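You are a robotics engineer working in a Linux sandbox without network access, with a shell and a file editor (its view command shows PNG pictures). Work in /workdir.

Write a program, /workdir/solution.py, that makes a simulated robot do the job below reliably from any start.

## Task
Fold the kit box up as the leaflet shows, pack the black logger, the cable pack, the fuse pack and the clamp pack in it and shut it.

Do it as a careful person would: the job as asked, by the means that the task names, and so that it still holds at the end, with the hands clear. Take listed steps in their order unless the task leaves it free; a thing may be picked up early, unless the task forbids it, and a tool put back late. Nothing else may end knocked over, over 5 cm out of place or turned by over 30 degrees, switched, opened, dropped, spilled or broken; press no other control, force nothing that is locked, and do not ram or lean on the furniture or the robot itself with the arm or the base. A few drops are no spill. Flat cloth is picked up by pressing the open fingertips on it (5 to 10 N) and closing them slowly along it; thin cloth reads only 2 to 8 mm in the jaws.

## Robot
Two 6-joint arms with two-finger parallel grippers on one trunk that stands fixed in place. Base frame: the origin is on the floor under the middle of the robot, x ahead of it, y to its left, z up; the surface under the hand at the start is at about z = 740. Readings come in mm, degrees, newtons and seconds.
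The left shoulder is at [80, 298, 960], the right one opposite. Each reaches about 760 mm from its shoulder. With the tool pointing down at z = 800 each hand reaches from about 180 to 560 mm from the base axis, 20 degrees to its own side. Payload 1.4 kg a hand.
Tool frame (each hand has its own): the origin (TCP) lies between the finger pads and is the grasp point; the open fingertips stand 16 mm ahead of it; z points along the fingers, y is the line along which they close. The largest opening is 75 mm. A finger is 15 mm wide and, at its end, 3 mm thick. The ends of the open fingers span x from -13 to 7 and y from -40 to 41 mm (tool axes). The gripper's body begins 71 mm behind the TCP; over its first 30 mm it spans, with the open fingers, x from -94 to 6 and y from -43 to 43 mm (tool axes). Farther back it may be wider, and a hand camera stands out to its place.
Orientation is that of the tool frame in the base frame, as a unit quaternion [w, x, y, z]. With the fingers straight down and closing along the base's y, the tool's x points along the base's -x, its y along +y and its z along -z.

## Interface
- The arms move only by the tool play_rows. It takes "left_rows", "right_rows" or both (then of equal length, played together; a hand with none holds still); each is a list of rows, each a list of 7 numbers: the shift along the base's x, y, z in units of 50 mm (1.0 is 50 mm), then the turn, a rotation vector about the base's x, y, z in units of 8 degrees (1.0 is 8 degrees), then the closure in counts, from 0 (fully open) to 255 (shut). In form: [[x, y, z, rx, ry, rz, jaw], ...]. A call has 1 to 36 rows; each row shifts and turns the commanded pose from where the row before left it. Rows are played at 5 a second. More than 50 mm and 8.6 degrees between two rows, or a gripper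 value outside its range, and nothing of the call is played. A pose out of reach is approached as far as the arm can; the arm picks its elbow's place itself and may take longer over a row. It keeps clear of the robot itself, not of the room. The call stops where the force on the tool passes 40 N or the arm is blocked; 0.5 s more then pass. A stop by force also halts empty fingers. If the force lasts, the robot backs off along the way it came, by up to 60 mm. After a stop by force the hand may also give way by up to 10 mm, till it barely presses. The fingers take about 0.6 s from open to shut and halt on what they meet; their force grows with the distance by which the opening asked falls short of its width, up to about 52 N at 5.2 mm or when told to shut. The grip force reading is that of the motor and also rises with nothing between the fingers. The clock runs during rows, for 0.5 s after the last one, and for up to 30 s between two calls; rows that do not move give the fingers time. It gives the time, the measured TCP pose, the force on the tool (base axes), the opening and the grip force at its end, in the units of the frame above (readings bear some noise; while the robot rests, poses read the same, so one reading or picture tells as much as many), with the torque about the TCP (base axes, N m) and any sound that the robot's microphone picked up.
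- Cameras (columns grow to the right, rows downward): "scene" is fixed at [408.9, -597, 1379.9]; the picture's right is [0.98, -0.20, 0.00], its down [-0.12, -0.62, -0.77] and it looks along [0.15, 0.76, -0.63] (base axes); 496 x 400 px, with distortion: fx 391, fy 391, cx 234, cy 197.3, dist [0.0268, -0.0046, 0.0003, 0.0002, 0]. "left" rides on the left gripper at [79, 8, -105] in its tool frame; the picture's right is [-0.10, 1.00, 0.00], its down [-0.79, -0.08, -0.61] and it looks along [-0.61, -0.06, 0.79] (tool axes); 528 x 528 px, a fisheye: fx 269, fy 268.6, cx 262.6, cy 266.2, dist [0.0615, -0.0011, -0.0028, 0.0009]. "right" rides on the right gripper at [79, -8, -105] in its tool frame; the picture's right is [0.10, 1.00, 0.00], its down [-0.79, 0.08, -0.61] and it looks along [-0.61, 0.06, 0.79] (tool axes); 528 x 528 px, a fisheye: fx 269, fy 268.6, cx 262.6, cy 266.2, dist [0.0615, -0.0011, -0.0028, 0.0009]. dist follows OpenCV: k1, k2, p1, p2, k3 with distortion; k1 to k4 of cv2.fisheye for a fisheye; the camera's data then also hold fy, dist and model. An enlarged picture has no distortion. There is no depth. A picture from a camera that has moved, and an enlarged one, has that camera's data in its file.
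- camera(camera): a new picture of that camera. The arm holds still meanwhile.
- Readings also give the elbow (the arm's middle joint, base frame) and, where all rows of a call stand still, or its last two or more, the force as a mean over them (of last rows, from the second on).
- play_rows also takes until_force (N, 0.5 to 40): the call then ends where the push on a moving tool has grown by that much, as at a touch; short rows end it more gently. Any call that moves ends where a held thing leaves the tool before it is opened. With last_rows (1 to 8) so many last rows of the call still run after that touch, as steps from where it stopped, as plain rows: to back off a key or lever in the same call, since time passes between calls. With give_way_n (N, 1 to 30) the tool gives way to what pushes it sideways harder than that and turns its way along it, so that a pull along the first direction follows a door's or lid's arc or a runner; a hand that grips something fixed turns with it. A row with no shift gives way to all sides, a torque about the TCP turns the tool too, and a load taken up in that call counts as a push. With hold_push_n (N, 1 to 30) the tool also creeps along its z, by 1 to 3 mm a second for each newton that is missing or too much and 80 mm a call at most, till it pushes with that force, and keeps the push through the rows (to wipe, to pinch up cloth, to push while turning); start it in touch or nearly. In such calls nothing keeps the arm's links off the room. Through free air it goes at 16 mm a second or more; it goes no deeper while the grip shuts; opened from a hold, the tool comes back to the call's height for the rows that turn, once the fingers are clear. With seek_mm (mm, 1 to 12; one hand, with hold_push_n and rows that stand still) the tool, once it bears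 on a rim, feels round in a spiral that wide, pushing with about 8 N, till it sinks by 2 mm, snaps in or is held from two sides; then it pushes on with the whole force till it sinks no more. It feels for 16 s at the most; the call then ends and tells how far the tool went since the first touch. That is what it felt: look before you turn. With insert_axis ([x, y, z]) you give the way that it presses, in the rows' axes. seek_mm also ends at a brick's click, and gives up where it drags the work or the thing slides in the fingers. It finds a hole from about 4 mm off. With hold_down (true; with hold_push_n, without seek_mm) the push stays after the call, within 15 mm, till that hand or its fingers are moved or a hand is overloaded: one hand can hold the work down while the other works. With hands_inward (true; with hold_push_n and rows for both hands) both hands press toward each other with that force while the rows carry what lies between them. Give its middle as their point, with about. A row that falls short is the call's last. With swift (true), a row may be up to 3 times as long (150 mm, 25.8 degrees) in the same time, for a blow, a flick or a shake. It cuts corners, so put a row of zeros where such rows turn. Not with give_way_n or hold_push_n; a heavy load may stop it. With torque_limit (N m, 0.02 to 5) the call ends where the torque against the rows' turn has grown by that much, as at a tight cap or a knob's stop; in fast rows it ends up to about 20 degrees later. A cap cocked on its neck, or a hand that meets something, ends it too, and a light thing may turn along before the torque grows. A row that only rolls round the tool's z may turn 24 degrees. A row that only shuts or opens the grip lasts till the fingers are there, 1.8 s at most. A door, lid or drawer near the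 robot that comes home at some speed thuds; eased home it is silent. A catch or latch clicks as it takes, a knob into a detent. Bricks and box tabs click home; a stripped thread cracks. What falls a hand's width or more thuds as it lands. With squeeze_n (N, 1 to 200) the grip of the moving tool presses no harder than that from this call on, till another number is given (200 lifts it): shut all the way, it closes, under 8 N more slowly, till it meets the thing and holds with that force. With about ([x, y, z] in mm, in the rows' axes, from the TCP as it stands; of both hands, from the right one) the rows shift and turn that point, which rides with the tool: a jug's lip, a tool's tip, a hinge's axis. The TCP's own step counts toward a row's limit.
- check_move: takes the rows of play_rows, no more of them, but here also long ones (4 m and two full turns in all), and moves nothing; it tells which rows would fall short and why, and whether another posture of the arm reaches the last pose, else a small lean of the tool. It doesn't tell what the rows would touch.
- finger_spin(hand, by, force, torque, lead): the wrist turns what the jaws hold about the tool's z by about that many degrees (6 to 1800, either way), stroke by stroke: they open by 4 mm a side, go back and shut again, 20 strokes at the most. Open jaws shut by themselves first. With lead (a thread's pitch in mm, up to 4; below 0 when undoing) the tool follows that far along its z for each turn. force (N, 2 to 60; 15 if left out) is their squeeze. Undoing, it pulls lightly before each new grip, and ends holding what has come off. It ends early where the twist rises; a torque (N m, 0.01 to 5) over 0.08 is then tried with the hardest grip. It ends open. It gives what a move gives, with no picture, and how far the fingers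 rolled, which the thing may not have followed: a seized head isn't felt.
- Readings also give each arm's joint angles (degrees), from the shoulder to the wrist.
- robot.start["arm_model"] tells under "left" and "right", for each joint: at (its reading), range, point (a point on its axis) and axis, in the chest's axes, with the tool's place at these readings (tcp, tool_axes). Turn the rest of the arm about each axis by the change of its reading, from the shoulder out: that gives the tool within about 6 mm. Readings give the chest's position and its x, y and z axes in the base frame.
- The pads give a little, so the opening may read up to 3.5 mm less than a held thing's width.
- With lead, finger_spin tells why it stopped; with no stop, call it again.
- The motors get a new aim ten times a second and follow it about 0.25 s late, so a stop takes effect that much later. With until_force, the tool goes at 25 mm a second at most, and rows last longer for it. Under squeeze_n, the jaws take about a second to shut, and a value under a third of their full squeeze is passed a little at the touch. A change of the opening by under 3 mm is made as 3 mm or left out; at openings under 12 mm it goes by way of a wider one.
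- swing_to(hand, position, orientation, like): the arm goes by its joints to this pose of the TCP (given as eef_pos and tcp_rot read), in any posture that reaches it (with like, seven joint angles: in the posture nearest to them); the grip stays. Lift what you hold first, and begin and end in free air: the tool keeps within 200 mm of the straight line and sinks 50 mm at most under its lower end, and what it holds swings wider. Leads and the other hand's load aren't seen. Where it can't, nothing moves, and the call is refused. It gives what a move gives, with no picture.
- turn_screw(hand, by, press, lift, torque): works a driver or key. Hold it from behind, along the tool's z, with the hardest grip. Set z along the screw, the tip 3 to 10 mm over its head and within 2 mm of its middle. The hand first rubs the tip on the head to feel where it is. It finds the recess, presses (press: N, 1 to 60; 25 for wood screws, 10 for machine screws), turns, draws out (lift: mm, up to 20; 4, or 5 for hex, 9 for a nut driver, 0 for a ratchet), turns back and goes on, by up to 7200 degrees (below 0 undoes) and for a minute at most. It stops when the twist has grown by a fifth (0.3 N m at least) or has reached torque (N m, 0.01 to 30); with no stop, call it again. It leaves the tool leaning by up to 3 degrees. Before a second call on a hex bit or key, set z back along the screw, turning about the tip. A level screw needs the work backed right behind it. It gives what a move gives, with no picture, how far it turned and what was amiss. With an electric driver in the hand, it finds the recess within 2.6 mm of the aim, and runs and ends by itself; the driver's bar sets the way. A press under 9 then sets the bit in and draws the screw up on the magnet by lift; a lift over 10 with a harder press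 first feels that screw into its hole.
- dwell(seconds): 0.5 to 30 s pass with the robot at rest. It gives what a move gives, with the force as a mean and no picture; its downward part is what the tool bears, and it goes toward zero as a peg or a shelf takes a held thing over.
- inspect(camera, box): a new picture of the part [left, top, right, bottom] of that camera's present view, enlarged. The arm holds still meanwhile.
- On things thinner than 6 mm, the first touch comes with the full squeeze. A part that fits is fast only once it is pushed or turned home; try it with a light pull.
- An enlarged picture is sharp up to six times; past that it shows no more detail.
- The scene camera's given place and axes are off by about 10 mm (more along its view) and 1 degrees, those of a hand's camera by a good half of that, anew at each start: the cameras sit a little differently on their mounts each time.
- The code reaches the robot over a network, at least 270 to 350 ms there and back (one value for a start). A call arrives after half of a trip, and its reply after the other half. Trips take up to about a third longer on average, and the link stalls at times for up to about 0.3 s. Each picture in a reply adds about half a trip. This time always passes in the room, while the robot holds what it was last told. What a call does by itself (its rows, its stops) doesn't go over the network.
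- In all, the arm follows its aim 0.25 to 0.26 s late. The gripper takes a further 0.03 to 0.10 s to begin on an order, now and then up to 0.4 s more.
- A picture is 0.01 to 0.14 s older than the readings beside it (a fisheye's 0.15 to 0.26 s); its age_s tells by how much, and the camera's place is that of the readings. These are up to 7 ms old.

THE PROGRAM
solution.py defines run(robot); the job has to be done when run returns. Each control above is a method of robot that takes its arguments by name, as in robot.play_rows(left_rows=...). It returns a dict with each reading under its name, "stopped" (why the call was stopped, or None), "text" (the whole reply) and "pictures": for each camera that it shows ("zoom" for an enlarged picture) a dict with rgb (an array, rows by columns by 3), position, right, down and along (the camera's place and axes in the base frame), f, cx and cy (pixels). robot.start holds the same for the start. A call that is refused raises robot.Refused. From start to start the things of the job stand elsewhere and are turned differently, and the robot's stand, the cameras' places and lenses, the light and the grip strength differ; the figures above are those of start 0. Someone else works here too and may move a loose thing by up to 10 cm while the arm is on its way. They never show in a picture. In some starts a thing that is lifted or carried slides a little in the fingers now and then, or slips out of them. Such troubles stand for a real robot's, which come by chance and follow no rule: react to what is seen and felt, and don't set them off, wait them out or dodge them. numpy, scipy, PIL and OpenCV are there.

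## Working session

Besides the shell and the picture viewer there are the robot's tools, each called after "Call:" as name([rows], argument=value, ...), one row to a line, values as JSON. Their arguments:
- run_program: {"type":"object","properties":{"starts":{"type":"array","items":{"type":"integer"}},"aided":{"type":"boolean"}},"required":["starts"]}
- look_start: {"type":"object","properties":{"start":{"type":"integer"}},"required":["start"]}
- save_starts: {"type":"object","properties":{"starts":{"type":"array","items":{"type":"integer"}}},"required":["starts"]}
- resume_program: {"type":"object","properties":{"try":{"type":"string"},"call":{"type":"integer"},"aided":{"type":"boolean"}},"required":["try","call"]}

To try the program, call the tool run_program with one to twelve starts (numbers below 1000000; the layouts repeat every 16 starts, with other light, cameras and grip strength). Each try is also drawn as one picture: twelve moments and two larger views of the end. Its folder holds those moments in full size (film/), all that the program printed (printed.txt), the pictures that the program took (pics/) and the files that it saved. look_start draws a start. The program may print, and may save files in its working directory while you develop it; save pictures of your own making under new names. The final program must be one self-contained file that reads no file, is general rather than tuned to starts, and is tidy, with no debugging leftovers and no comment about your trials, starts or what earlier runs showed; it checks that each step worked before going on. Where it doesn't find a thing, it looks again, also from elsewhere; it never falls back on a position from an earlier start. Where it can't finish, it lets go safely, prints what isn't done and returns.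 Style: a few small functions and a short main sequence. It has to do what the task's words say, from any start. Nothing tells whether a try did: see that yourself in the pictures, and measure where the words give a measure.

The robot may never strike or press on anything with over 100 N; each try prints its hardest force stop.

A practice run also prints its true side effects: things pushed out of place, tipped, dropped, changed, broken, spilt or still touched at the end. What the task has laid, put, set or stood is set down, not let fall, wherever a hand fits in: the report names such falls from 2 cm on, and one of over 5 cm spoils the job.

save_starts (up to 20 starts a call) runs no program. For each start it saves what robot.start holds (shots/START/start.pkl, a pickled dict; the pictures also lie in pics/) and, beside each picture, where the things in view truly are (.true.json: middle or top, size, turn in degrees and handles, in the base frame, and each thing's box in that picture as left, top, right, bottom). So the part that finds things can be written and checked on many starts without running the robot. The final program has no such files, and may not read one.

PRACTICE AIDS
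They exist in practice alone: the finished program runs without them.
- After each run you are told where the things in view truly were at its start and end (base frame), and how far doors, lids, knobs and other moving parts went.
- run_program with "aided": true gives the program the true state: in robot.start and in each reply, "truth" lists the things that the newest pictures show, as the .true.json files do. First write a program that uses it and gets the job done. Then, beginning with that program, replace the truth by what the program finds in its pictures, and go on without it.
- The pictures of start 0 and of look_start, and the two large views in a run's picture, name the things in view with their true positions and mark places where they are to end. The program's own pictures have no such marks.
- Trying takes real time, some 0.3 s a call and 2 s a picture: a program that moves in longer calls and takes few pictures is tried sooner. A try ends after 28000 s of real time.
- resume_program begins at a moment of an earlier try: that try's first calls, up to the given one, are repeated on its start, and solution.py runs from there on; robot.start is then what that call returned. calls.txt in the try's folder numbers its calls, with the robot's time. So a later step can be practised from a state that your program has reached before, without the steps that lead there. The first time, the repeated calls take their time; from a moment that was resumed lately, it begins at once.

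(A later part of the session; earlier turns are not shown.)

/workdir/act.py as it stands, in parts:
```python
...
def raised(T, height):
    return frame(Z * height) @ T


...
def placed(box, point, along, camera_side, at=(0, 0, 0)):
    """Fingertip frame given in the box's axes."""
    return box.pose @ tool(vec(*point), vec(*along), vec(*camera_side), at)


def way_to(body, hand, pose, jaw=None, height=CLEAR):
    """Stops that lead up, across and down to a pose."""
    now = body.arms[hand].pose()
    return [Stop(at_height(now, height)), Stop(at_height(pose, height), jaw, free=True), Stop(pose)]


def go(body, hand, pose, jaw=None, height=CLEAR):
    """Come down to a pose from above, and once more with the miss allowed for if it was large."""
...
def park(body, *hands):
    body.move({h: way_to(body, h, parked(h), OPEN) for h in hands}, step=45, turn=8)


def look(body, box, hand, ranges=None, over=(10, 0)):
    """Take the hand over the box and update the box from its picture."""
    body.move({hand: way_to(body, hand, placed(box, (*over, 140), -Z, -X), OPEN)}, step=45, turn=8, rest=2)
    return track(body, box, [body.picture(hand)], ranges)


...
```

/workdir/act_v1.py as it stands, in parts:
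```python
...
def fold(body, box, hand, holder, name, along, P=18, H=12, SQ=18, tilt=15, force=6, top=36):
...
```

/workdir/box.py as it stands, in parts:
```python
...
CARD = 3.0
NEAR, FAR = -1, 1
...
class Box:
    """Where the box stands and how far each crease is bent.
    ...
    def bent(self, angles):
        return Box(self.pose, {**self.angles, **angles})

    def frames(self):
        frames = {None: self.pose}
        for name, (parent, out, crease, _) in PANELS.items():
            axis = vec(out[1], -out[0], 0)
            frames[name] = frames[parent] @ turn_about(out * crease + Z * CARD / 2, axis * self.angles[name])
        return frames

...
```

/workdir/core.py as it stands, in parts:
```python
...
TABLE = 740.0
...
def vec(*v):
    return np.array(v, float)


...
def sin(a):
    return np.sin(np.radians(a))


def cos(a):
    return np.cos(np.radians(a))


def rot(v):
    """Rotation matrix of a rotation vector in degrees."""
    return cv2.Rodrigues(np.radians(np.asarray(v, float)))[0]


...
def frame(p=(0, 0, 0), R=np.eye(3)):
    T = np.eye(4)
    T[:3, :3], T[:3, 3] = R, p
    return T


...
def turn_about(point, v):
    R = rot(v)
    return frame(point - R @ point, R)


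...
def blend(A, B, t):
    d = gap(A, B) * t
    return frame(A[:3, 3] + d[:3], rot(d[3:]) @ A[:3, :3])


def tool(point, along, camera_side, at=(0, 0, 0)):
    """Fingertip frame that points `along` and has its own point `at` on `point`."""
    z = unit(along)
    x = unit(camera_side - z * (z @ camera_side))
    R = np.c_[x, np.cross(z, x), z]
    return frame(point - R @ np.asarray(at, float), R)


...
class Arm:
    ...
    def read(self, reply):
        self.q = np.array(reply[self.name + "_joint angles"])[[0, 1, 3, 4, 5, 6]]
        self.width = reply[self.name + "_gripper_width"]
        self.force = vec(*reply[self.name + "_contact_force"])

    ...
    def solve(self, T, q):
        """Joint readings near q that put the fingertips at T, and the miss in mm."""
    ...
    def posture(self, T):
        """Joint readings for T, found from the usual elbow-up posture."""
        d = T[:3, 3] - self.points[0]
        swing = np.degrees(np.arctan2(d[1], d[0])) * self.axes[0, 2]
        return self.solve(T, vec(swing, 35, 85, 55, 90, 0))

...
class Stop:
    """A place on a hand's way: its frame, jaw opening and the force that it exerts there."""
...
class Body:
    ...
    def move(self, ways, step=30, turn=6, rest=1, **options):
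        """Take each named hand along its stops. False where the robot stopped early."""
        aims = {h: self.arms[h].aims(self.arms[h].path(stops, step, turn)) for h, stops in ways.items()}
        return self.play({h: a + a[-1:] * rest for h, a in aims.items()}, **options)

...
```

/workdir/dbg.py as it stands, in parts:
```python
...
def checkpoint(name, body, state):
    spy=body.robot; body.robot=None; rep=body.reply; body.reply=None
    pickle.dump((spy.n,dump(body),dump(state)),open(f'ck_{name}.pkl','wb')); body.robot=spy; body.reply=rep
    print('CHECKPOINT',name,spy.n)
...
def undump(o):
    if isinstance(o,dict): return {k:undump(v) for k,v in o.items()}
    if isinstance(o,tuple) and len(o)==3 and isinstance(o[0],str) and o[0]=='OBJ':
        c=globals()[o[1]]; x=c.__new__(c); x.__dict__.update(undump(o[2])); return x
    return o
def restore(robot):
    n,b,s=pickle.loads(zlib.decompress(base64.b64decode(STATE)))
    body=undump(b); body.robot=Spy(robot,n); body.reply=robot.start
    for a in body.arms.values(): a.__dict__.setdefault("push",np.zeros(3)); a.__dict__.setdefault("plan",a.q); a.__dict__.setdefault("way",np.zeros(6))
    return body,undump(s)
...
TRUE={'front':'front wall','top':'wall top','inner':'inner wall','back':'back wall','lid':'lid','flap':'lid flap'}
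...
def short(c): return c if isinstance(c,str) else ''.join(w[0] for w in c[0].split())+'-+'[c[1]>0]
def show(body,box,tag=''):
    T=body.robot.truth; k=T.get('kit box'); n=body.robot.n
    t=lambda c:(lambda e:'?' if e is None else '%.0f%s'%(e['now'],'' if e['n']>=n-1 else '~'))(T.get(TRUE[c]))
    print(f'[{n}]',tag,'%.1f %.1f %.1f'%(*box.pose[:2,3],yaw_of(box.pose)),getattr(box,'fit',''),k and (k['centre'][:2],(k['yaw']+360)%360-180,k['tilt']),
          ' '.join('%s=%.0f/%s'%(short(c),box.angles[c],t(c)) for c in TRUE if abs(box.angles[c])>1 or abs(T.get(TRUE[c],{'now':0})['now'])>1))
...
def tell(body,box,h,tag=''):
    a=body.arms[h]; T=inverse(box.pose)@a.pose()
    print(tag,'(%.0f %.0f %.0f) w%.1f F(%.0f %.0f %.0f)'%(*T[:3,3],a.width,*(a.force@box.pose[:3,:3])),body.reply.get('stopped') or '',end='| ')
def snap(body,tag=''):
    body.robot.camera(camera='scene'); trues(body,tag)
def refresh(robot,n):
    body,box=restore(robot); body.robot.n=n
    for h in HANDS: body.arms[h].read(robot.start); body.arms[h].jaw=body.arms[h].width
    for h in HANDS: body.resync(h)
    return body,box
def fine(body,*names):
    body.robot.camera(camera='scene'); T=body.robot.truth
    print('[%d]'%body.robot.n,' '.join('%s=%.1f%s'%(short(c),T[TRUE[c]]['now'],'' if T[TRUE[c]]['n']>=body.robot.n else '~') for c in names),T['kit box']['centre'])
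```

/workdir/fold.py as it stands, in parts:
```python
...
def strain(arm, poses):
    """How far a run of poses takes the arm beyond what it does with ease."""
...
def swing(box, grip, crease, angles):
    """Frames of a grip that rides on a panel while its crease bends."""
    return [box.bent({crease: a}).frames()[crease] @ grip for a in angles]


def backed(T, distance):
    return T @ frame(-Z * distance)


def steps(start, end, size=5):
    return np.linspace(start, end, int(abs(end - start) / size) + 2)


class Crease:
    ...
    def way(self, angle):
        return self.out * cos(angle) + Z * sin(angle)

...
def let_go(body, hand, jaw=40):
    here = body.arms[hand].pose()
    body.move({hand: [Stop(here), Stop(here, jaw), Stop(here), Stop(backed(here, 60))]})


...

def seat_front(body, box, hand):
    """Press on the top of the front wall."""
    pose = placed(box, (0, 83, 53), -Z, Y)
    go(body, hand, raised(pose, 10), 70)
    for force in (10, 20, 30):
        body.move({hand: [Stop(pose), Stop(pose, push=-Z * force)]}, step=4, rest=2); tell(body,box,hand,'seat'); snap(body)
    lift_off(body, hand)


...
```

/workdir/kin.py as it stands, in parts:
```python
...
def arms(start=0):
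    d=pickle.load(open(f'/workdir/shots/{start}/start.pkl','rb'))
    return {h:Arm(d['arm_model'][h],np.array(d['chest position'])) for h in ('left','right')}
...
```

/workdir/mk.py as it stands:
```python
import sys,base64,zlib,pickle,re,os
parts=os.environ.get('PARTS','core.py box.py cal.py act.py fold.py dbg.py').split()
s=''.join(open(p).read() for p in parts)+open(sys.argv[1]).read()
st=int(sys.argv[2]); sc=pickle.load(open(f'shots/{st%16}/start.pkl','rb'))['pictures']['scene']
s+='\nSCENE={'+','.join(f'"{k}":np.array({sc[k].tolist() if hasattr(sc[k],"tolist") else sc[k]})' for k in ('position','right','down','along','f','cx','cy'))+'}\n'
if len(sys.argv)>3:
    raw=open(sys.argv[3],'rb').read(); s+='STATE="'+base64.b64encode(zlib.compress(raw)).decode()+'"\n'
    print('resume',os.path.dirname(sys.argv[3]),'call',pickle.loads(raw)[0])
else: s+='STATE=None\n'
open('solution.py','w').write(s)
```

Call:
resume_program(try="064_start13", call=274, aided=true)

```text
start 13: the program ran to its end; ended at 705 s after 31 calls; force stops 2, the hardest at 40 N; side effects: none; picture: runs/065_start13/film.png
truly, at the start (base frame, mm): kit box middle [443.0, 120.0, 741.0], turned -173.0 degrees; black logger middle [343.0, -296.0, 749.0], turned 59.0 degrees; kit box inside top [443.0, 119.0, 743.0], turned -173.0 degrees; cable pack middle [537.0, -328.0, 749.0], turned 2.0 degrees; fuse pack middle [352.0, 429.0, 748.0], turned 20.0 degrees; clamp pack middle [482.0, 400.0, 749.0], turned -171.0 degrees; kit box right front ear middle [315.0, 218.0, 741.0], turned to -0.0 degrees (shut 90.0, open 0.0); kit box right side middle [328.0, 107.0, 741.0], turned to 0.0 degrees (shut 90.0, open 0.0); kit box right back ear middle [341.0, -3.0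, 741.0], turned to 0.0 degrees (shut 90.0, open 0.0); kit box right lid wing middle [364.0, -111.0, 741.0], turned to 0.0 degrees (shut 90.0, open 0.0); kit box front wall middle [430.0, 231.0, 741.0], turned to -0.0 degrees (shut 90.0, open 0.0); kit box wall top middle [427.0, 258.0, 741.0], turned to -0.0 degrees (shut 90.0, open 0.0); kit box inner wall middle [423.0, 286.0, 741.0], turned to -0.0 degrees (shut 90.0, open 0.0); kit box back wall middle [456.0, 10.0, 741.0], turned to -0.0 degrees (shut 90.0, open 0.0); kit box lid middle [468.0, -96.0, 741.0], turned to 0.0 degrees (shut 90.0, open 0.0); kit box lid flap middle [480.0, -196.0, 741.0], turned to 0.0 degrees (shut 90.0, open 0.0)
truly, at the end (base frame, mm): kit box middle [408.0, 96.0, 742.0], turned 174.0 degrees; black logger middle [343.0, -296.0, 749.0], turned 59.0 degrees; kit box inside top [407.0, 94.0, 743.0], turned 174.0 degrees; cable pack middle [537.0, -328.0, 749.0], turned 2.0 degrees; fuse pack middle [352.0, 429.0, 748.0], turned 20.0 degrees; clamp pack middle [482.0, 400.0, 749.0], turned -171.0 degrees; kit box wall top middle [416.0, 179.0, 790.0], turned to 90.9 degrees (shut 90.0, open 0.0); kit box inner wall middle [416.0, 175.0, 766.0], turned to 88.3 degrees (shut 90.0, open 0.0); kit box left side middle [499.0, 86.0, 766.0], turned to 89.3 degrees (shut 90.0, open 0.0); kit box front wall middle [417.0, 182.0, 766.0], turned to 89.4 degrees (shut 90.0, open 0.0); kit box right side middle [316.0, 106.0, 766.0], turned to 89.3 degrees (shut 90.0, open 0.0); kit box left back ear middle [463.0, -1.0, 766.0], turned to 74.9 degrees (shut 90.0, open 0.0); kit box right front ear middle [354.0, 186.0, 766.0], turned to 89.6 degrees (shut 90.0, open 0.0); kit box right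 back ear middle [333.0, 13.0, 766.0], turned to 74.7 degrees (shut 90.0, open 0.0); kit box back wall middle [396.0, -15.0, 742.0], turned to -0.1 degrees (shut 90.0, open 0.0); kit box lid flap middle [374.0, -221.0, 742.0], turned to 0.3 degrees (shut 90.0, open 0.0)
truly, parts that move: kit box right front ear turns from 90 (shut) to 0 (open) degrees: -0 at the start, -0 to 89.8 on the way, 89.6 at the end; kit box right side turns from 90 (shut) to 0 (open) degrees: 0 at the start, 0 to 89.7 on the way, 89.3 at the end; kit box right back ear turns from 90 (shut) to 0 (open) degrees: 0 at the start, 0 to 75.1 on the way, 74.7 at the end; kit box right lid wing turns from 90 (shut) to 0 (open) degrees: 0 at the start, 0 to 0 on the way, 0 at the end; kit box front wall turns from 90 (shut) to 0 (open) degrees: -0 at the start, -0 to 90 on the way, 89.4 at the end; kit box wall top turns from 90 (shut) to 0 (open) degrees: -0 at the start, -0 to 90.9 on the way, 90.9 at the end; kit box inner wall turns from 90 (shut) to 0 (open) degrees: -0 at the start, -0 to 110.3 on the way, 88.3 at the end; kit box back wall turns from 90 (shut) to 0 (open) degrees: -0 at the start, -0.9 to 1.9 on the way, -0.1 at the end
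[278]  403.4 101.2 -5.3 (180, 220) ([407.0, 95.0], -6.0, 0) front=88/90 top=87/75 inner=90/104 s-=88/88 fe-=90/90 be-=77/75 s+=89/88 fe+=90/? be+=77/75
TEXT 280 ['heard: click, click'] []
seat (-1 80 54) w72.0 F(-2 -1 9) | [281] front=89.5 top=81.0 inner=98.1 [407.0, 95.0, 742.0]
seat (-2 79 52) w71.8 F(-0 -2 18) | [283] front=89.5 top=82.9 inner=96.2 [407.0, 95.0, 742.0]
seat (-4 80 50) w71.7 F(-2 -2 25) | [285] front=89.5 top=89.1 inner=90.1 [407.0, 96.0, 742.0]
seat (-6 81 45) w71.7 F(-2 -2 28) | [287] front=89.4 top=90.4 inner=88.8 [407.0, 96.0, 742.0]
[290] front=89.4 top=90.5 inner=88.7 [408.0, 96.0, 742.0]
seat (-0 78 53) w72.0 F(-1 -0 9) | [293] front=89.4 top=90.5 inner=88.7 [408.0, 96.0, 742.0]
seat (-1 78 52) w71.8 F(-2 -1 17) | [295] front=89.4 top=90.5 inner=88.7 [408.0, 96.0, 742.0]
seat (-3 80 49) w71.8 F(-3 -1 24) | [297] front=89.4 top=90.5 inner=88.6 [408.0, 96.0, 742.0]
seat (-5 81 45) w71.8 F(-1 -2 29) | [299] front=89.4 top=90.8 inner=88.3 [408.0, 96.0, 742.0]
[302] front=89.4 top=90.9 inner=88.3 [408.0, 96.0, 742.0]
[304]  403.0 99.6 -5.4 (160, 203) ([408.0, 96.0], -6.0, 0) front=87/89 top=85/91 inner=90/88 s-=90/89 fe-=90/90 be-=77/75 s+=90/89 fe+=90/? be+=77/75
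```

```bash
cd /workdir && cat > e38.py <<'EOF'
def run(robot):
    body,box=restore(robot); L,R=body.arms['left'],body.arms['right']
    F=lambda:fine(body,'front','top','inner')
    def at(a,z=18,push=12,jaw=0):
        return Stop(placed(box,(0,83,z),(0,sin(a),-cos(a)),-X),jaw,-Z*push)
    go(body,'left',at(0).pose,40)
    body.move({'left':[at(0,push=0)]},rest=6,squeeze_n=25); tell(body,box,'left','sq'); F()
    body.move({'left':[at(0)]},rest=1)
    for a in (6,12,18,24):
        body.move({'left':[at(a-3),at(a)]},rest=1); tell(body,box,'left','roll%d'%a); F()
    body.move({'left':[at(a,push=p) for a,p in ((18,8),(12,4),(8,0),(8,0))]+[at(8,push=0,jaw=40)]*2+[at(0,90,0,40)]}); F()
    print(body.reply.keys())
EOF
python3 mk.py e38.py 13 runs/062_start13/ck_front.pkl
```

```text
resume runs/062_start13 call 247
```

Call:
resume_program(try="062_start13", call=247, aided=true)

```text
start 13: the program ran to its end; ended at 650 s after 15 calls; force stops 0; side effects: none; picture: runs/066_start13/film.png
truly, at the start (base frame, mm): kit box middle [443.0, 120.0, 741.0], turned -173.0 degrees; black logger middle [343.0, -296.0, 749.0], turned 59.0 degrees; kit box inside top [443.0, 119.0, 743.0], turned -173.0 degrees; cable pack middle [537.0, -328.0, 749.0], turned 2.0 degrees; fuse pack middle [352.0, 429.0, 748.0], turned 20.0 degrees; clamp pack middle [482.0, 400.0, 749.0], turned -171.0 degrees; kit box right front ear middle [315.0, 218.0, 741.0], turned to -0.0 degrees (shut 90.0, open 0.0); kit box right side middle [328.0, 107.0, 741.0], turned to 0.0 degrees (shut 90.0, open 0.0); kit box right back ear middle [341.0, -3.0, 741.0], turned to 0.0 degrees (shut 90.0, open 0.0); kit box right lid wing middle [364.0, -111.0, 741.0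], turned to 0.0 degrees (shut 90.0, open 0.0); kit box front wall middle [430.0, 231.0, 741.0], turned to -0.0 degrees (shut 90.0, open 0.0); kit box wall top middle [427.0, 258.0, 741.0], turned to -0.0 degrees (shut 90.0, open 0.0); kit box inner wall middle [423.0, 286.0, 741.0], turned to -0.0 degrees (shut 90.0, open 0.0); kit box back wall middle [456.0, 10.0, 741.0], turned to -0.0 degrees (shut 90.0, open 0.0); kit box lid middle [468.0, -96.0, 741.0], turned to 0.0 degrees (shut 90.0, open 0.0); kit box lid flap middle [480.0, -196.0, 741.0], turned to 0.0 degrees (shut 90.0, open 0.0)
truly, at the end (base frame, mm): kit box middle [407.0, 86.0, 742.0], turned 174.0 degrees; black logger middle [343.0, -296.0, 749.0], turned 59.0 degrees; kit box inside top [407.0, 84.0, 743.0], turned 174.0 degrees; cable pack middle [537.0, -328.0, 749.0], turned 2.0 degrees; fuse pack middle [352.0, 429.0, 748.0], turned 20.0 degrees; clamp pack middle [482.0, 400.0, 749.0], turned -171.0 degrees; kit box wall top middle [416.0, 169.0, 791.0], turned to 81.1 degrees (shut 90.0, open 0.0); kit box inner wall middle [416.0, 165.0, 767.0], turned to 97.9 degrees (shut 90.0, open 0.0); kit box front wall middle [416.0, 172.0, 766.0], turned to 89.5 degrees (shut 90.0, open 0.0); kit box right front ear middle [354.0, 175.0, 767.0], turned to 89.6 degrees (shut 90.0, open 0.0); kit box left side middle [499.0, 76.0, 766.0], turned to 89.3 degrees (shut 90.0, open 0.0); kit box right side middle [316.0, 95.0, 766.0], turned to 88.9 degrees (shut 90.0, open 0.0); kit box left back ear middle [463.0, -11.0, 766.0], turned to 75.1 degrees (shut 90.0, open 0.0); kit box right back ear middle [333.0, 3.0, 766.0], turned to 75.0 degrees (shut 90.0, open 0.0); kit box back wall middle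 [396.0, -25.0, 742.0], turned to -0.0 degrees (shut 90.0, open 0.0); kit box lid flap middle [374.0, -231.0, 742.0], turned to 0.1 degrees (shut 90.0, open 0.0)
truly, parts that move: kit box right front ear turns from 90 (shut) to 0 (open) degrees: -0 at the start, -0 to 90 on the way, 89.6 at the end; kit box right side turns from 90 (shut) to 0 (open) degrees: 0 at the start, 0 to 89.7 on the way, 88.9 at the end; kit box right back ear turns from 90 (shut) to 0 (open) degrees: 0 at the start, 0 to 75.1 on the way, 75 at the end; kit box right lid wing turns from 90 (shut) to 0 (open) degrees: 0 at the start, 0 to 0 on the way, 0 at the end; kit box front wall turns from 90 (shut) to 0 (open) degrees: -0 at the start, -0 to 90.5 on the way, 89.5 at the end; kit box wall top turns from 90 (shut) to 0 (open) degrees: -0 at the start, -0 to 81.9 on the way, 81.1 at the end; kit box inner wall turns from 90 (shut) to 0 (open) degrees: -0 at the start, -0 to 108.4 on the way, 97.9 at the end; kit box back wall turns from 90 (shut) to 0 (open) degrees: -0 at the start, -0.6 to 0.1 on the way, -0 at the end
OFF [-2.1  2.2 -1.8] sq (-2 84 17) w9.9 F(1 -0 1) | [251] front=89.7 top=77.2 inner=103.1 [407.0, 91.0, 742.0]
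roll6 (-4 83 15) w9.4 F(-2 4 10) | [254] front=90.5 top=79.4 inner=101.1 [407.0, 91.0, 741.0]
roll12 (-2 74 15) w10.8 F(0 3 10) | [256] front=90.5 top=80.3 inner=100.2 [407.0, 80.0, 741.0]
roll18 (-0 73 15) w14.4 F(-2 3 12) | [258] front=90.5 top=81.4 inner=99.1 [407.0, 78.0, 741.0]
roll24 (-1 75 14) w18.8 F(-0 4 9) | [260] front=90.5 top=81.9 inner=98.6 [407.0, 78.0, 741.0]
[262] front=89.5 top=81.1 inner=97.9 [407.0, 86.0, 742.0]
dict_keys(['stopped', 'text', 'clock', 'left_eef_pos', 'left_tcp_rot', 'left_contact_force', 'left_ft_torque', 'left_gripper_width', 'left_grip_force', 'left_joint angles', 'left_elbow', 'right_eef_pos', 'right_tcp_rot', 'right_contact_force', 'right_ft_torque', 'right_gripper_width', 'right_grip_force', 'right_joint angles', 'right_elbow', "left joints allow a turn about the tool's z of", 'chest position', 'chest axes', 'truth', 'pictures'])
```

```bash
cd /workdir
cat > off.py <<'EOF'
import pickle,sys,zlib,base64
src=''.join(open(p).read() for p in 'core.py box.py cal.py act.py fold.py dbg.py'.split())
exec(src)
def load(f):
    n,b,s=pickle.load(open(f,'rb')); return undump(b),undump(s)
def qs(arm,poses):
    q=arm.posture(poses[0])[0]; out=[]
    for T in poses:
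        q,m=arm.solve(T,q); out.append(np.r_[q,m])
    return np.round(out).astype(int)
EOF
cat > a19.py <<'EOF'
from off import *
body,box=load('runs/062_start13/ck_front.pkl'); L,R=body.arms['left'],body.arms['right']
print(R.limits.T)
box.pose=frame((400,95,TABLE))
def tipped(b,a): return Box(turn_about(b.at(0,88,0),b.way(-a,0,0))@b.pose,b.angles)
for lean in (0,20,40):
  for c in (-1,):
    g=tool(vec(0,-322,1.5),vec(sin(lean),cos(lean),0),X*c)
    poses=[tipped(box,22).frames()['flap']@g]+[box.bent(dict(back=b,lid=l,flap=f)).frames()['flap']@g for b,l,f in ((25,0,0),(60,0,0),(90,0,0),(45,0,0),(20,0,60),(0,0,120),(0,0,150))]
    print('flap',lean,c,qs(R,poses).tolist())
for yaw in (0,-20):
 for al in (45,70):
  b=Box(frame((400,95,TABLE),rot(Z*yaw)),box.angles).bent(dict(back=45,lid=al-45))
  for s in (NEAR,FAR):
    for lean in (0,15):
      g=tool(vec(115*s,-268,1.5),vec(-s*sin(lean),cos(lean),0),-X*s)
      print('wing',yaw,al,s,lean,qs(R,swing(b,g,('wing',s),(90,45,0))[:3])[-1].tolist(),qs(R,swing(b,g,('wing',s),(90,120,155)))[-1].tolist())
EOF
python3 a19.py
```

```text
[[-145.5  -85.5    4.5  -85.5    4.5 -115.5]
 [ 170.5  115.5  172.5   85.5  175.5  115.5]]
flap 0 -1 [[-10, 42, 91, 70, 24, -22, 0], [-11, 48, 93, 61, 27, -20, 0], [14, 26, 83, 63, 61, 20, 0], [38, 45, 41, 86, 89, 42, 21], [1, 28, 95, 55, 45, 6, 0], [10, 31, 96, 52, 80, 14, 0], [27, 54, 80, 61, 116, 34, 0], [35, 74, 57, 86, 135, 52, 13]]
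flap 20 -1 [[-13, 21, 127, 10, 22, 20, 0], [-14, 29, 127, 4, 25, 15, 0], [16, 6, 109, 35, 70, 31, 0], [43, 38, 51, 77, 104, 45, 0], [1, 9, 123, 20, 49, 24, 0], [12, 14, 121, 24, 85, 19, 0], [32, 39, 107, 32, 125, 29, 0], [40, 66, 76, 69, 147, 49, 0]]
flap 40 -1 [[-12, 13, 153, -45, 34, 53, 0], [-13, 26, 153, -55, 35, 47, 0], [22, -8, 131, 9, 84, 39, 0], [50, 21, 83, 49, 120, 46, 0], [5, -5, 146, -12, 61, 40, 0], [16, 2, 143, -6, 93, 22, 0], [36, 31, 131, -4, 134, 19, 0], [45, 53, 107, 24, 157, 27, 0]]
wing 0 45 -1 0 [33, -27, 164, 4, 65, -116, 42] [12, 15, 118, 35, 46, -4, 0]
wing 0 45 -1 15 [37, -31, 171, -5, 74, -116, 23] [15, 29, 98, 59, 50, -14, 0]
wing 0 45 1 0 [5, 58, 53, 64, 45, 11, 0] [14, 17, 117, 21, 51, -116, 26]
wing 0 45 1 15 [6, 72, 26, 86, 44, 5, 17] [18, 13, 123, 13, 62, -116, 9]
wing 0 70 -1 0 [49, -8, 130, 41, 84, -116, 24] [31, 20, 96, 53, 73, 11, 0]
wing 0 70 -1 15 [55, -14, 140, 30, 94, -116, 10] [31, 36, 74, 75, 72, 6, 0]
wing 0 70 1 0 [18, 67, 18, 86, 71, 24, 6] [29, 28, 84, 56, 75, -116, 11]
wing 0 70 1 15 [16, 67, 22, 86, 65, 22, 32] [34, 22, 96, 43, 87, -115, 0]
wing -20 45 -1 0 [59, -32, 168, 0, 83, -94, 0] [25, -9, 147, 7, 60, 33, 0]
wing -20 45 -1 15 [77, -24, 168, -7, 110, -81, 0] [23, 5, 131, 27, 53, 22, 0]
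wing -20 45 1 0 [2, 25, 111, 24, 49, 34, 0] [18, -1, 139, 10, 57, -103, 0]
wing -20 45 1 15 [1, 39, 89, 51, 43, 19, 0] [29, -5, 143, 2, 77, -93, 0]
wing -20 70 -1 0 [64, -5, 128, 37, 88, -92, 0] [40, 10, 110, 43, 80, 40, 0]
wing -20 70 -1 15 [74, -2, 129, 34, 106, -83, 0] [36, 23, 95, 59, 71, 33, 0]
wing -20 70 1 0 [16, 33, 79, 55, 74, 42, 0] [34, 15, 103, 46, 79, -96, 0]
wing -20 70 1 15 [14, 49, 55, 77, 65, 34, 0] [42, 15, 106, 41, 96, -88, 0]
```

```bash
cd /workdir && python3 - <<'EOF'
s=open('fold.py').read()
i=s.index('def seat_front')
s=s[:i]+'''class Hold:
    """A hand that has the box by its double front wall."""

    def __init__(self, body, box, hand):
        self.body, self.hand, self.grip = body, hand, tool(vec(0, 83, 20), -Z, -X)
        go(body, hand, box.pose @ self.grip, 44)
        body.move({hand: [Stop(box.pose @ self.grip, 0)]}, rest=6, squeeze_n=30)

    def stop(self, box, force=0):
        return Stop(box.pose @ self.grip, push=-Z * force)

    def carry(self, box, goal):
        self.body.move({self.hand: [self.stop(Box(blend(box.pose, goal, t))) for t in (0, 1)] + [self.stop(Box(goal), 10)]},
                       step=12, turn=4, rest=2)
        box.pose = goal

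    def release(self, box):
        here = self.stop(box)
        self.body.move({self.hand: [here] * 3 + [Stop(here.pose, 44)] * 2 + [Stop(raised(here.pose, 70))]})


def tipped(box, angle):
    """The box with its back end lifted."""
    return Box(turn_about(box.at(0, 88, 0), box.way(-angle, 0, 0)) @ box.pose, box.angles)


FLAP_GRIP = tool(vec(0, -322, CARD / 2), vec(sin(15), cos(15), 0), -X)


def by_flap(box, back, lid, flap=0, jaw=None):
    return Stop(box.bent({"back": back, "lid": lid, "flap": flap}).frames()["flap"] @ FLAP_GRIP, jaw)


def take_flap(body, box, hand, hold):
    """Tip the box so that the lid stands clear of the table, take the flap and set the box down again."""
    body.move({hold.hand: [hold.stop(tipped(box, a)) for a in steps(0, 22, 3)]}); snap(body)
    start = by_flap(tipped(box, 22), -3, 0).pose
    body.move({hand: way_to(body, hand, backed(start, 50), 70) + [Stop(start)]}, step=40, turn=8); tell(body,box,hand,'at'); snap(body)
    body.move({hand: [Stop(start, 0)]}, rest=4, squeeze_n=200); tell(body,box,hand,'sq')
    ts = np.linspace(0, 1, 9)
    body.move({hold.hand: [hold.stop(tipped(box, 22 - 22 * t)) for t in ts] + [hold.stop(box, 12)],
               hand: [by_flap(tipped(box, 22 - 22 * t), 0, 35 * t) for t in ts]}); snap(body)


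def turn_wing(body, box, hand, s, top=158):
    """Take a wing by its faces from the flap's end and roll it in."""
    wing, grip = ("wing", s), tool(vec(115 * s, -266, CARD / 2), Y, -X * s)
    poses = swing(box, grip, wing, steps(0, top, 7))
    body.move({hand: way_to(body, hand, backed(poses[0], 75), 60, 200) + [Stop(backed(poses[0], d)) for d in (30, 8, 3, 0)]},
              step=40, turn=8); tell(body,box,hand,'at')
    body.move({hand: [Stop(poses[0], 0)] * 4 + [Stop(T) for T in poses]}, turn=8, rest=3, squeeze_n=200); tell(body,box,hand,'top'); snap(body)
    back = swing(box, grip, wing, steps(top, 88, 7))
    body.move({hand: [Stop(T) for T in back] + [Stop(back[-1], 24)] * 2 + [Stop(backed(back[-1], 80))]}, turn=8, rest=0); snap(body)
'''
open('fold.py','w').write(s)
EOF
cat > e39.py <<'EOF'
def run(robot):
    body,box=refresh(robot,307); L,R=body.arms['left'],body.arms['right']
    look(body,box,'left'); show(body,box)
    hold=Hold(body,box,'left'); tell(body,box,'left','hold')
    take_flap(body,box,'right',hold)
    checkpoint('flap',body,box)
    for b,l in ((20,20),(45,5),(60,5),(30,50),(10,90),(10,100),(10,55)):
        body.move({'right':[by_flap(box,b,l)]},step=15,turn=5,rest=2); tell(body,box,'right','%d %d'%(b,l)); snap(body)
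    let_go(body,'right',60); snap(body)
    park(body,'right'); snap(body)
EOF
python3 mk.py e39.py 13 runs/062_start13/ck_front.pkl; tail -2 runs/065_start13/calls.txt
```

```text
resume runs/062_start13 call 247
304 703.7 s camera
305 704.5 s inspect
```

Call:
resume_program(try="065_start13", call=305, aided=true)

```text
start 13: the program ran to its end; ended at 753 s after 31 calls; force stops 0; side effects: kit box front is still touched; kit box inner is still touched; picture: runs/067_start13/film.png
truly, at the start (base frame, mm): kit box middle [443.0, 120.0, 741.0], turned -173.0 degrees; black logger middle [343.0, -296.0, 749.0], turned 59.0 degrees; kit box inside top [443.0, 119.0, 743.0], turned -173.0 degrees; cable pack middle [537.0, -328.0, 749.0], turned 2.0 degrees; fuse pack middle [352.0, 429.0, 748.0], turned 20.0 degrees; clamp pack middle [482.0, 400.0, 749.0], turned -171.0 degrees; kit box right front ear middle [315.0, 218.0, 741.0], turned to -0.0 degrees (shut 90.0, open 0.0); kit box right side middle [328.0, 107.0, 741.0], turned to 0.0 degrees (shut 90.0, open 0.0); kit box right back ear middle [341.0, -3.0, 741.0], turned to 0.0 degrees (shut 90.0, open 0.0); kit box right lid wing middle [364.0, -111.0, 741.0], turned to 0.0 degrees (shut 90.0, open 0.0); kit box front wall middle [430.0, 231.0, 741.0], turned to -0.0 degrees (shut 90.0, open 0.0); kit box wall top middle [427.0, 258.0, 741.0], turned to -0.0 degrees (shut 90.0, open 0.0); kit box inner wall middle [423.0, 286.0, 741.0], turned to -0.0 degrees (shut 90.0, open 0.0); kit box back wall middle [456.0, 10.0, 741.0], turned to -0.0 degrees (shut 90.0, open 0.0); kit box lid middle [468.0, -96.0, 741.0], turned to 0.0 degrees (shut 90.0, open 0.0); kit box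 lid flap middle [480.0, -196.0, 741.0], turned to 0.0 degrees (shut 90.0, open 0.0)
truly, at the end (base frame, mm): kit box middle [410.0, 94.0, 742.0], turned 175.0 degrees; black logger middle [343.0, -296.0, 749.0], turned 59.0 degrees; kit box inside top [410.0, 92.0, 743.0], turned 175.0 degrees; cable pack middle [537.0, -328.0, 749.0], turned 2.0 degrees; fuse pack middle [352.0, 429.0, 748.0], turned 20.0 degrees; clamp pack middle [482.0, 400.0, 749.0], turned -171.0 degrees; kit box front wall middle [417.0, 180.0, 766.0], turned to 89.6 degrees (shut 90.0, open 0.0); kit box inner wall middle [416.0, 174.0, 766.0], turned to 89.5 degrees (shut 90.0, open 0.0); kit box wall top middle [417.0, 177.0, 790.0], turned to 91.0 degrees (shut 90.0, open 0.0); kit box right front ear middle [354.0, 182.0, 766.0], turned to 89.6 degrees (shut 90.0, open 0.0); kit box right side middle [318.0, 101.0, 766.0], turned to 89.3 degrees (shut 90.0, open 0.0); kit box left side middle [501.0, 86.0, 766.0], turned to 89.3 degrees (shut 90.0, open 0.0); kit box lid flap middle [389.0, -163.0, 878.0], turned to 0.0 degrees (shut 90.0, open 0.0); kit box right back ear middle [337.0, 9.0, 766.0], turned to 75.4 degrees (shut 90.0, open 0.0); kit box left back ear middle [467.0, -1.0, 766.0], turned to 75.6 degrees (shut 90.0, open 0.0); kit box back wall middle [401.0, -17.0, 742.0], turned to -0.1 degrees (shut 90.0, open 0.0)
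truly, parts that move: kit box right front ear turns from 90 (shut) to 0 (open) degrees: -0 at the start, -0 to 90 on the way, 89.6 at the end; kit box right side turns from 90 (shut) to 0 (open) degrees: 0 at the start, 0 to 89.3 on the way, 89.3 at the end; kit box right back ear turns from 90 (shut) to 0 (open) degrees: 0 at the start, 0 to 75.4 on the way, 75.4 at the end; kit box right lid wing turns from 90 (shut) to 0 (open) degrees: 0 at the start, 0 to 0.3 on the way, 0.3 at the end; kit box front wall turns from 90 (shut) to 0 (open) degrees: -0 at the start, -0 to 90.5 on the way, 89.6 at the end; kit box wall top turns from 90 (shut) to 0 (open) degrees: -0 at the start, -0 to 91.1 on the way, 91 at the end; kit box inner wall turns from 90 (shut) to 0 (open) degrees: -0 at the start, -0 to 104.2 on the way, 89.5 at the end; kit box back wall turns from 90 (shut) to 0 (open) degrees: -0 at the start, -1.8 to 0.3 on the way, -0.1 at the end
[311]  403.2 99.5 -5.5 (166, 205) ([408.0, 96.0], -6.0, 0) front=87/89 top=87/91 inner=90/88 s-=89/89 fe-=90/90 be-=77/75 s+=90/89 fe+=90/? be+=77/75
hold (-1 82 21) w9.0 F(-4 0 1) | [315]  ([409.0, 103.0, 772.0], -6.0, 21) front=90 top=91 inner=90 back=-2 s-=89 fe-=90 be-=75 s+=89 be+=75
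at (-3 -292 144) w72.0 F(2 -2 -2) | [317]  ([409.0, 103.0, 773.0], -6.0, 21) front=90 top=91 inner=90 back=-2~ s-=89 fe-=90 be-=75~ s+=89 be+=75~
sq (-1 -294 143) w2.1 F(-2 3 0) | [320]  ([408.0, 98.0, 742.0], -6.0, 0) front=90 top=91 inner=90 back=-2~ lid=19 flap=4 s-=89 fe-=90 be-=75~ s+=89 be+=75~
CHECKPOINT flap 320
20 20 (-3 -276 134) w2.0 F(0 0 -3) | [322]  ([408.0, 97.0, 745.0], -6.0, 2) front=90 top=91 inner=90 back=-2~ lid=24 flap=2 s-=89 fe-=90 be-=75~ s+=89 be+=75~
45 5 (-1 -244 171) w2.0 F(-0 0 -4) | [324]  ([408.0, 97.0, 746.0], -6.0, 3) front=90 top=91 inner=90 back=-2~ lid=38 flap=-2 s-=89 fe-=90 be-=75~ s+=89 be+=75~
60 5 (0 -195 200) w2.0 F(-4 -1 -4) | [326]  ([409.0, 96.0, 746.0], -6.0, 3) front=90 top=91 inner=90 back=-2~ lid=54 flap=-3 s-=89 fe-=90 be-=75~ s+=89 be+=75~
30 50 (1 -163 204) w2.0 F(-2 -3 -3) | [328]  ([409.0, 95.0, 744.0], -5.0, 2) front=90 top=91 inner=90 back=-2~ lid=66 s-=89 fe-=90 be-=75~ s+=89 be+=75~
10 90 (-1 -105 191) w2.0 F(-2 -6 -1) | [330]  ([409.0, 95.0, 741.0], -5.0, 0) front=90 top=91 inner=90 back=-2~ lid=95 s-=89 fe-=90 be-=75~ s+=89 be+=75~
10 100 (-2 -85 183) w2.0 F(-2 -6 0) | [332]  ([409.0, 95.0, 741.0], -5.0, 0) front=90 top=91 inner=90 back=-2~ lid=106 flap=-3 s-=89 fe-=90 be-=75~ s+=89 be+=75~
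10 55 (7 -214 181) w2.0 F(2 3 -1) | [334]  ([410.0, 94.0, 744.0], -5.0, 2) front=90 top=91 inner=90 back=-2~ lid=59 s-=89 fe-=90 be-=75~ s+=89 be+=75~
[336]  ([410.0, 94.0, 742.0], -5.0, 0) front=90 top=91 inner=90 lid=59~ s-=89 fe-=90 be-=75 s+=89 be+=76
[338]  ([410.0, 94.0, 742.0], -5.0, 0) front=90 top=91 inner=90 lid=59~ s-=89 fe-=90 be-=75 s+=89 be+=76
```

```bash
cd /workdir && cat > a19.py <<'EOF'
from off import *
body,box=load('runs/062_start13/ck_front.pkl'); L,R=body.arms['left'],body.arms['right']
res=[]
for al in (50,65):
 for x in (390,420,450):
  for y in (90,130,170):
   for yaw in (0,-10,-20,-30):
    b=Box(frame((x,y,TABLE),rot(Z*yaw)),box.angles).bent(dict(back=0,lid=al))
    st=[]
    for s in (NEAR,FAR):
      g=tool(vec(115*s,-266,1.5),Y,-X*s)
      st.append(strain(R,swing(b,g,('wing',s),(80,40,5,80,120,162))))
    res.append((round(max(st),1),al,x,y,yaw))
res.sort(); print(res[:25])
EOF
python3 a19.py
```

```text
[(np.float64(0.0), 50, 390, 170, -30), (np.float64(0.0), 50, 420, 170, -30), (np.float64(0.0), 50, 450, 130, -30), (np.float64(0.0), 50, 450, 170, -30), (np.float64(0.0), 50, 450, 170, -20), (np.float64(0.0), 65, 390, 90, -30), (np.float64(0.0), 65, 390, 90, -20), (np.float64(0.0), 65, 390, 130, -30), (np.float64(0.0), 65, 390, 130, -20), (np.float64(0.0), 65, 390, 130, -10), (np.float64(0.0), 65, 390, 170, -30), (np.float64(0.0), 65, 390, 170, -20), (np.float64(0.0), 65, 390, 170, -10), (np.float64(0.0), 65, 420, 90, -30), (np.float64(0.0), 65, 420, 90, -20), (np.float64(0.0), 65, 420, 130, -30), (np.float64(0.0), 65, 420, 130, -20), (np.float64(0.0), 65, 420, 170, -30), (np.float64(0.0), 65, 420, 170, -20), (np.float64(0.0), 65, 450, 90, -30), (np.float64(0.0), 65, 450, 90, -20), (np.float64(0.0), 65, 450, 130, -30), (np.float64(0.0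), 65, 450, 130, -20), (np.float64(0.0), 65, 450, 170, -30), (np.float64(0.0), 65, 450, 170, -20)]
```

```bash
cd /workdir && cat >> dbg.py <<'EOF'
def snap2(body,tag=''):
    body.robot.camera(camera='right'); a=dict(body.robot.truth); n=body.robot.n
    body.robot.camera(camera='scene')
    for k,t in body.robot.truth.items():
        if t['n']==n: t['n']=n+1
    T=body.robot.truth; k=T['kit box']
    print(f'[{n+1}]',tag,k['centre'],(k['yaw']+360)%360-180,k['tilt'],' '.join('%s=%.0f%s'%(short(c),T[TRUE[c]]['now'],'' if T[TRUE[c]]['n']>=n else '~') for c in ('back','lid','flap',('wing',-1),('wing',1),('back ear',-1),('back ear',1))))
def held(body,hand='left'):
    h=Hold.__new__(Hold); h.body,h.hand,h.grip=body,hand,tool(vec(0,83,20),-Z,-X); return h
EOF
cat >> fold.py <<'EOF'


def raise_back(body, box, hand, hold):
    """Tip the box, put the fingertips under its back wall and push that upright."""
    def stop(tilt, angle, radius=35, force=0):
        b = tipped(box, tilt).bent({"back": angle})
        point = b.at(0, -86.5 - radius, -2 - max(0, 14 * np.tan(np.radians(45 - tilt - angle))), "back")
        along = box.way(sin(15), cos(15) * cos(28), -cos(15) * sin(28))
        return Stop(tool(point, along, box.way(-1, 0, 0)), 0, b.way(0, 0, force, "back"))

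    body.move({hold.hand: [hold.stop(tipped(box, a)) for a in steps(0, 14, 3)]})
    start = stop(14, -12).pose
    body.move({hand: way_to(body, hand, backed(start, 50), 0) + [Stop(start)]}, step=40, turn=8); tell(body,box,hand,'at'); snap2(body)
    for part in np.split(np.linspace(0, 92, 15), 3):
        tilts = np.interp(part, (25, 70), (14, 0))
        stops = [stop(t, a, force=min(8, 2 + a / 3)) for t, a in zip(tilts, part)]
        body.move({hand: stops, hold.hand: [Stop(hold.stop(tipped(box, t)).pose, push=-s.push * [1, 1, 0]) for t, s in zip(tilts, stops)]}, rest=2)
        tell(body,box,hand,'up'); snap2(body)
    body.move({hand: [stop(0, a) for a in (85, 70, 55)] + [Stop(backed(stop(0, 55).pose, 60))], hold.hand: [hold.stop(box, 12)]}); snap2(body)


def turn_flap(body, box, hand, top=152):
    """Take the flap by its faces and bend it over while lowering the lid."""
    back, lid = box.angles["back"], box.angles["lid"]
    start = by_flap(box, back, lid).pose
    body.move({hand: way_to(body, hand, backed(start, 60), 70, 250) + [Stop(start)]}, step=40, turn=8); tell(body,box,hand,'at')
    body.move({hand: [Stop(start, 0)]}, rest=4, squeeze_n=200); tell(body,box,hand,'sq')
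    low = 15 - back
    body.move({hand: [by_flap(box, back, lid + (low - lid) * t, (top - 15) * t) for t in np.linspace(0, 1, 20)]}, rest=2); tell(body,box,hand,'top'); snap2(body)
    stops = [by_flap(box, back, low + (15 - low) * t, top - 15 - (top - 90) * t) for t in np.linspace(0, 1, 8)]
    body.move({hand: stops + [Stop(stops[-1].pose, 50)] * 2 + [Stop(backed(stops[-1].pose, 60))]}); snap2(body)
EOF
sed -i "s/tell(body,box,hand,'top'); snap(body)\n    back = swing(box, grip, wing/XX/" fold.py
python3 - <<'EOF'
s=open('/workdir/fold.py').read()
i=s.index('def turn_wing'); j=s.index('def raise_back')
s=s[:i]+s[i:j].replace('snap(body)','snap2(body)')+s[j:]
open('/workdir/fold.py','w').write(s)
EOF
cat > e40.py <<'EOF'
def run(robot):
    body,box=restore(robot); L,R=body.arms['left'],body.arms['right']; hold=held(body)
    body.move({'right':[by_flap(box,0,l) for l in steps(35,105,7)]+[by_flap(box,0,l) for l in steps(105,55,10)]})
    let_go(body,'right',60); snap2(body)
    raise_back(body,box,'right',hold)
    park(body,'right')
    hold.carry(box,frame((400,120,TABLE),rot(Z*-20))); snap2(body)
    T=body.robot.truth
    box.angles.update(back=T['back wall']['now'],lid=45)
    checkpoint('back',body,box)
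EOF
python3 mk.py e40.py 13 runs/067_start13/ck_flap.pkl
```

```text
resume runs/067_start13 call 320
```

Call:
resume_program(try="067_start13", call=318, aided=true)

```text
start 13: the program crashed; ended at 741 s after 5 calls; force stops 0; side effects: kit box front is still touched; kit box inner is still touched; picture: runs/068_start13/film.png
truly, at the start (base frame, mm): kit box middle [443.0, 120.0, 741.0], turned -173.0 degrees; black logger middle [343.0, -296.0, 749.0], turned 59.0 degrees; kit box inside top [443.0, 119.0, 743.0], turned -173.0 degrees; cable pack middle [537.0, -328.0, 749.0], turned 2.0 degrees; fuse pack middle [352.0, 429.0, 748.0], turned 20.0 degrees; clamp pack middle [482.0, 400.0, 749.0], turned -171.0 degrees; kit box right front ear middle [315.0, 218.0, 741.0], turned to -0.0 degrees (shut 90.0, open 0.0); kit box right side middle [328.0, 107.0, 741.0], turned to 0.0 degrees (shut 90.0, open 0.0); kit box right back ear middle [341.0, -3.0, 741.0], turned to 0.0 degrees (shut 90.0, open 0.0); kit box right lid wing middle [364.0, -111.0, 741.0], turned to 0.0 degrees (shut 90.0, open 0.0); kit box front wall middle [430.0, 231.0, 741.0], turned to -0.0 degrees (shut 90.0, open 0.0); kit box wall top middle [427.0, 258.0, 741.0], turned to -0.0 degrees (shut 90.0, open 0.0); kit box inner wall middle [423.0, 286.0, 741.0], turned to -0.0 degrees (shut 90.0, open 0.0); kit box back wall middle [456.0, 10.0, 741.0], turned to -0.0 degrees (shut 90.0, open 0.0); kit box lid middle [468.0, -96.0, 741.0], turned to 0.0 degrees (shut 90.0, open 0.0); kit box lid flap middle [480.0, -196.0, 741.0], turned to 0.0 degrees (shut 90.0, open 0.0)
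truly, at the end (base frame, mm): kit box middle [409.0, 97.0, 742.0], turned 175.0 degrees; black logger middle [343.0, -296.0, 749.0], turned 59.0 degrees; kit box inside top [409.0, 95.0, 743.0], turned 175.0 degrees; cable pack middle [537.0, -328.0, 749.0], turned 2.0 degrees; fuse pack middle [352.0, 429.0, 748.0], turned 20.0 degrees; clamp pack middle [482.0, 400.0, 749.0], turned -171.0 degrees; kit box inner wall middle [417.0, 177.0, 766.0], turned to 89.6 degrees (shut 90.0, open 0.0); kit box front wall middle [417.0, 183.0, 766.0], turned to 89.9 degrees (shut 90.0, open 0.0); kit box wall top middle [417.0, 180.0, 790.0], turned to 91.0 degrees (shut 90.0, open 0.0); kit box right front ear middle [355.0, 186.0, 766.0], turned to 89.6 degrees (shut 90.0, open 0.0); kit box lid flap middle [384.0, -174.0, 863.0], turned to 1.4 degrees (shut 90.0, open 0.0); kit box right side middle [318.0, 106.0, 766.0], turned to 89.3 degrees (shut 90.0, open 0.0); kit box left side middle [501.0, 88.0, 766.0], turned to 89.3 degrees (shut 90.0, open 0.0); kit box right back ear middle [336.0, 13.0, 767.0], turned to 74.8 degrees (shut 90.0, open 0.0); kit box left back ear middle [466.0, 1.0, 767.0], turned to 74.9 degrees (shut 90.0, open 0.0); kit box lid middle [391.0, -99.0, 796.0], turned to 41.7 degrees (shut 90.0, open 0.0)
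truly, parts that move: kit box right front ear turns from 90 (shut) to 0 (open) degrees: -0 at the start, -0 to 89.8 on the way, 89.6 at the end; kit box right side turns from 90 (shut) to 0 (open) degrees: 0 at the start, 0 to 89.3 on the way, 89.3 at the end; kit box right back ear turns from 90 (shut) to 0 (open) degrees: 0 at the start, 0 to 74.8 on the way, 74.8 at the end; kit box right lid wing turns from 90 (shut) to 0 (open) degrees: 0 at the start, 0 to 0.3 on the way, 0.3 at the end; kit box front wall turns from 90 (shut) to 0 (open) degrees: -0 at the start, -0 to 90.3 on the way, 89.9 at the end; kit box wall top turns from 90 (shut) to 0 (open) degrees: -0 at the start, -0 to 91.1 on the way, 91 at the end; kit box inner wall turns from 90 (shut) to 0 (open) degrees: -0 at the start, -0 to 89.6 on the way, 89.6 at the end; kit box back wall turns from 90 (shut) to 0 (open) degrees: -0 at the start, -1.8 to 0.1 on the way, -1.8 at the end
Traceback (most recent call last):
  File "solution.py", line 1126, in run
    let_go(body,'right',60); snap2(body)
                             ~~~~~^^^^^^
  File "solution.py", line 1120, in snap2
    print(f'[{n+1}]',tag,k['centre'],(k['yaw']+360)%360-180,k['tilt'],' '.join('%s=%.0f%s'%(short(c),T[TRUE[c]]['now'],'' if T[TRUE[c]]['n']>=n else '~') for c in ('back','lid','flap',('wing',-1),('wing',1),('back ear',-1),('back ear',1))))
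                                                                      ~~~~~~~~^^^^^^^^^^^^^^^^^^^^^^^^^^^^^^^^^^^^^^^^^^^^^^^^^^^^^^^^^^^^^^^^^^^^^^^^^^^^^^^^^^^^^^^^^^^^^^^^^^^^^^^^^^^^^^^^^^^^^^^^^^^^^^^^^^^^^^^^^^^^^^^^^^^^^^^^^^^^^^^^^
  File "solution.py", line 1120, in <genexpr>
    print(f'[{n+1}]',tag,k['centre'],(k['yaw']+360)%360-180,k['tilt'],' '.join('%s=%.0f%s'%(short(c),T[TRUE[c]]['now'],'' if T[TRUE[c]]['n']>=n else '~') for c in ('back','lid','flap',('wing',-1),('wing',1),('back ear',-1),('back ear',1))))
                                                                                                     ~^^^^^^^^^
KeyError: 'back wall'
```

```bash
cd /workdir && python3 - <<'EOF'
s=open('dbg.py').read()
s=s.replace("for c in ('back','lid','flap',('wing',-1),('wing',1),('back ear',-1),('back ear',1))))","for c in ('back','lid','flap',('wing',-1),('wing',1),('back ear',-1),('back ear',1)) if TRUE[c] in T))")
open('dbg.py','w').write(s)
s=open('e40.py').read()
s=s.replace("hold=held(body)","hold=held(body); body.robot.n=318").replace("T['back wall']['now'],lid=45","T.get('back wall',{'now':45})['now'],lid=40")
open('e40.py','w').write(s)
EOF
python3 mk.py e40.py 13 runs/067_start13/ck_flap.pkl
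```

```text
resume runs/067_start13 call 320
```

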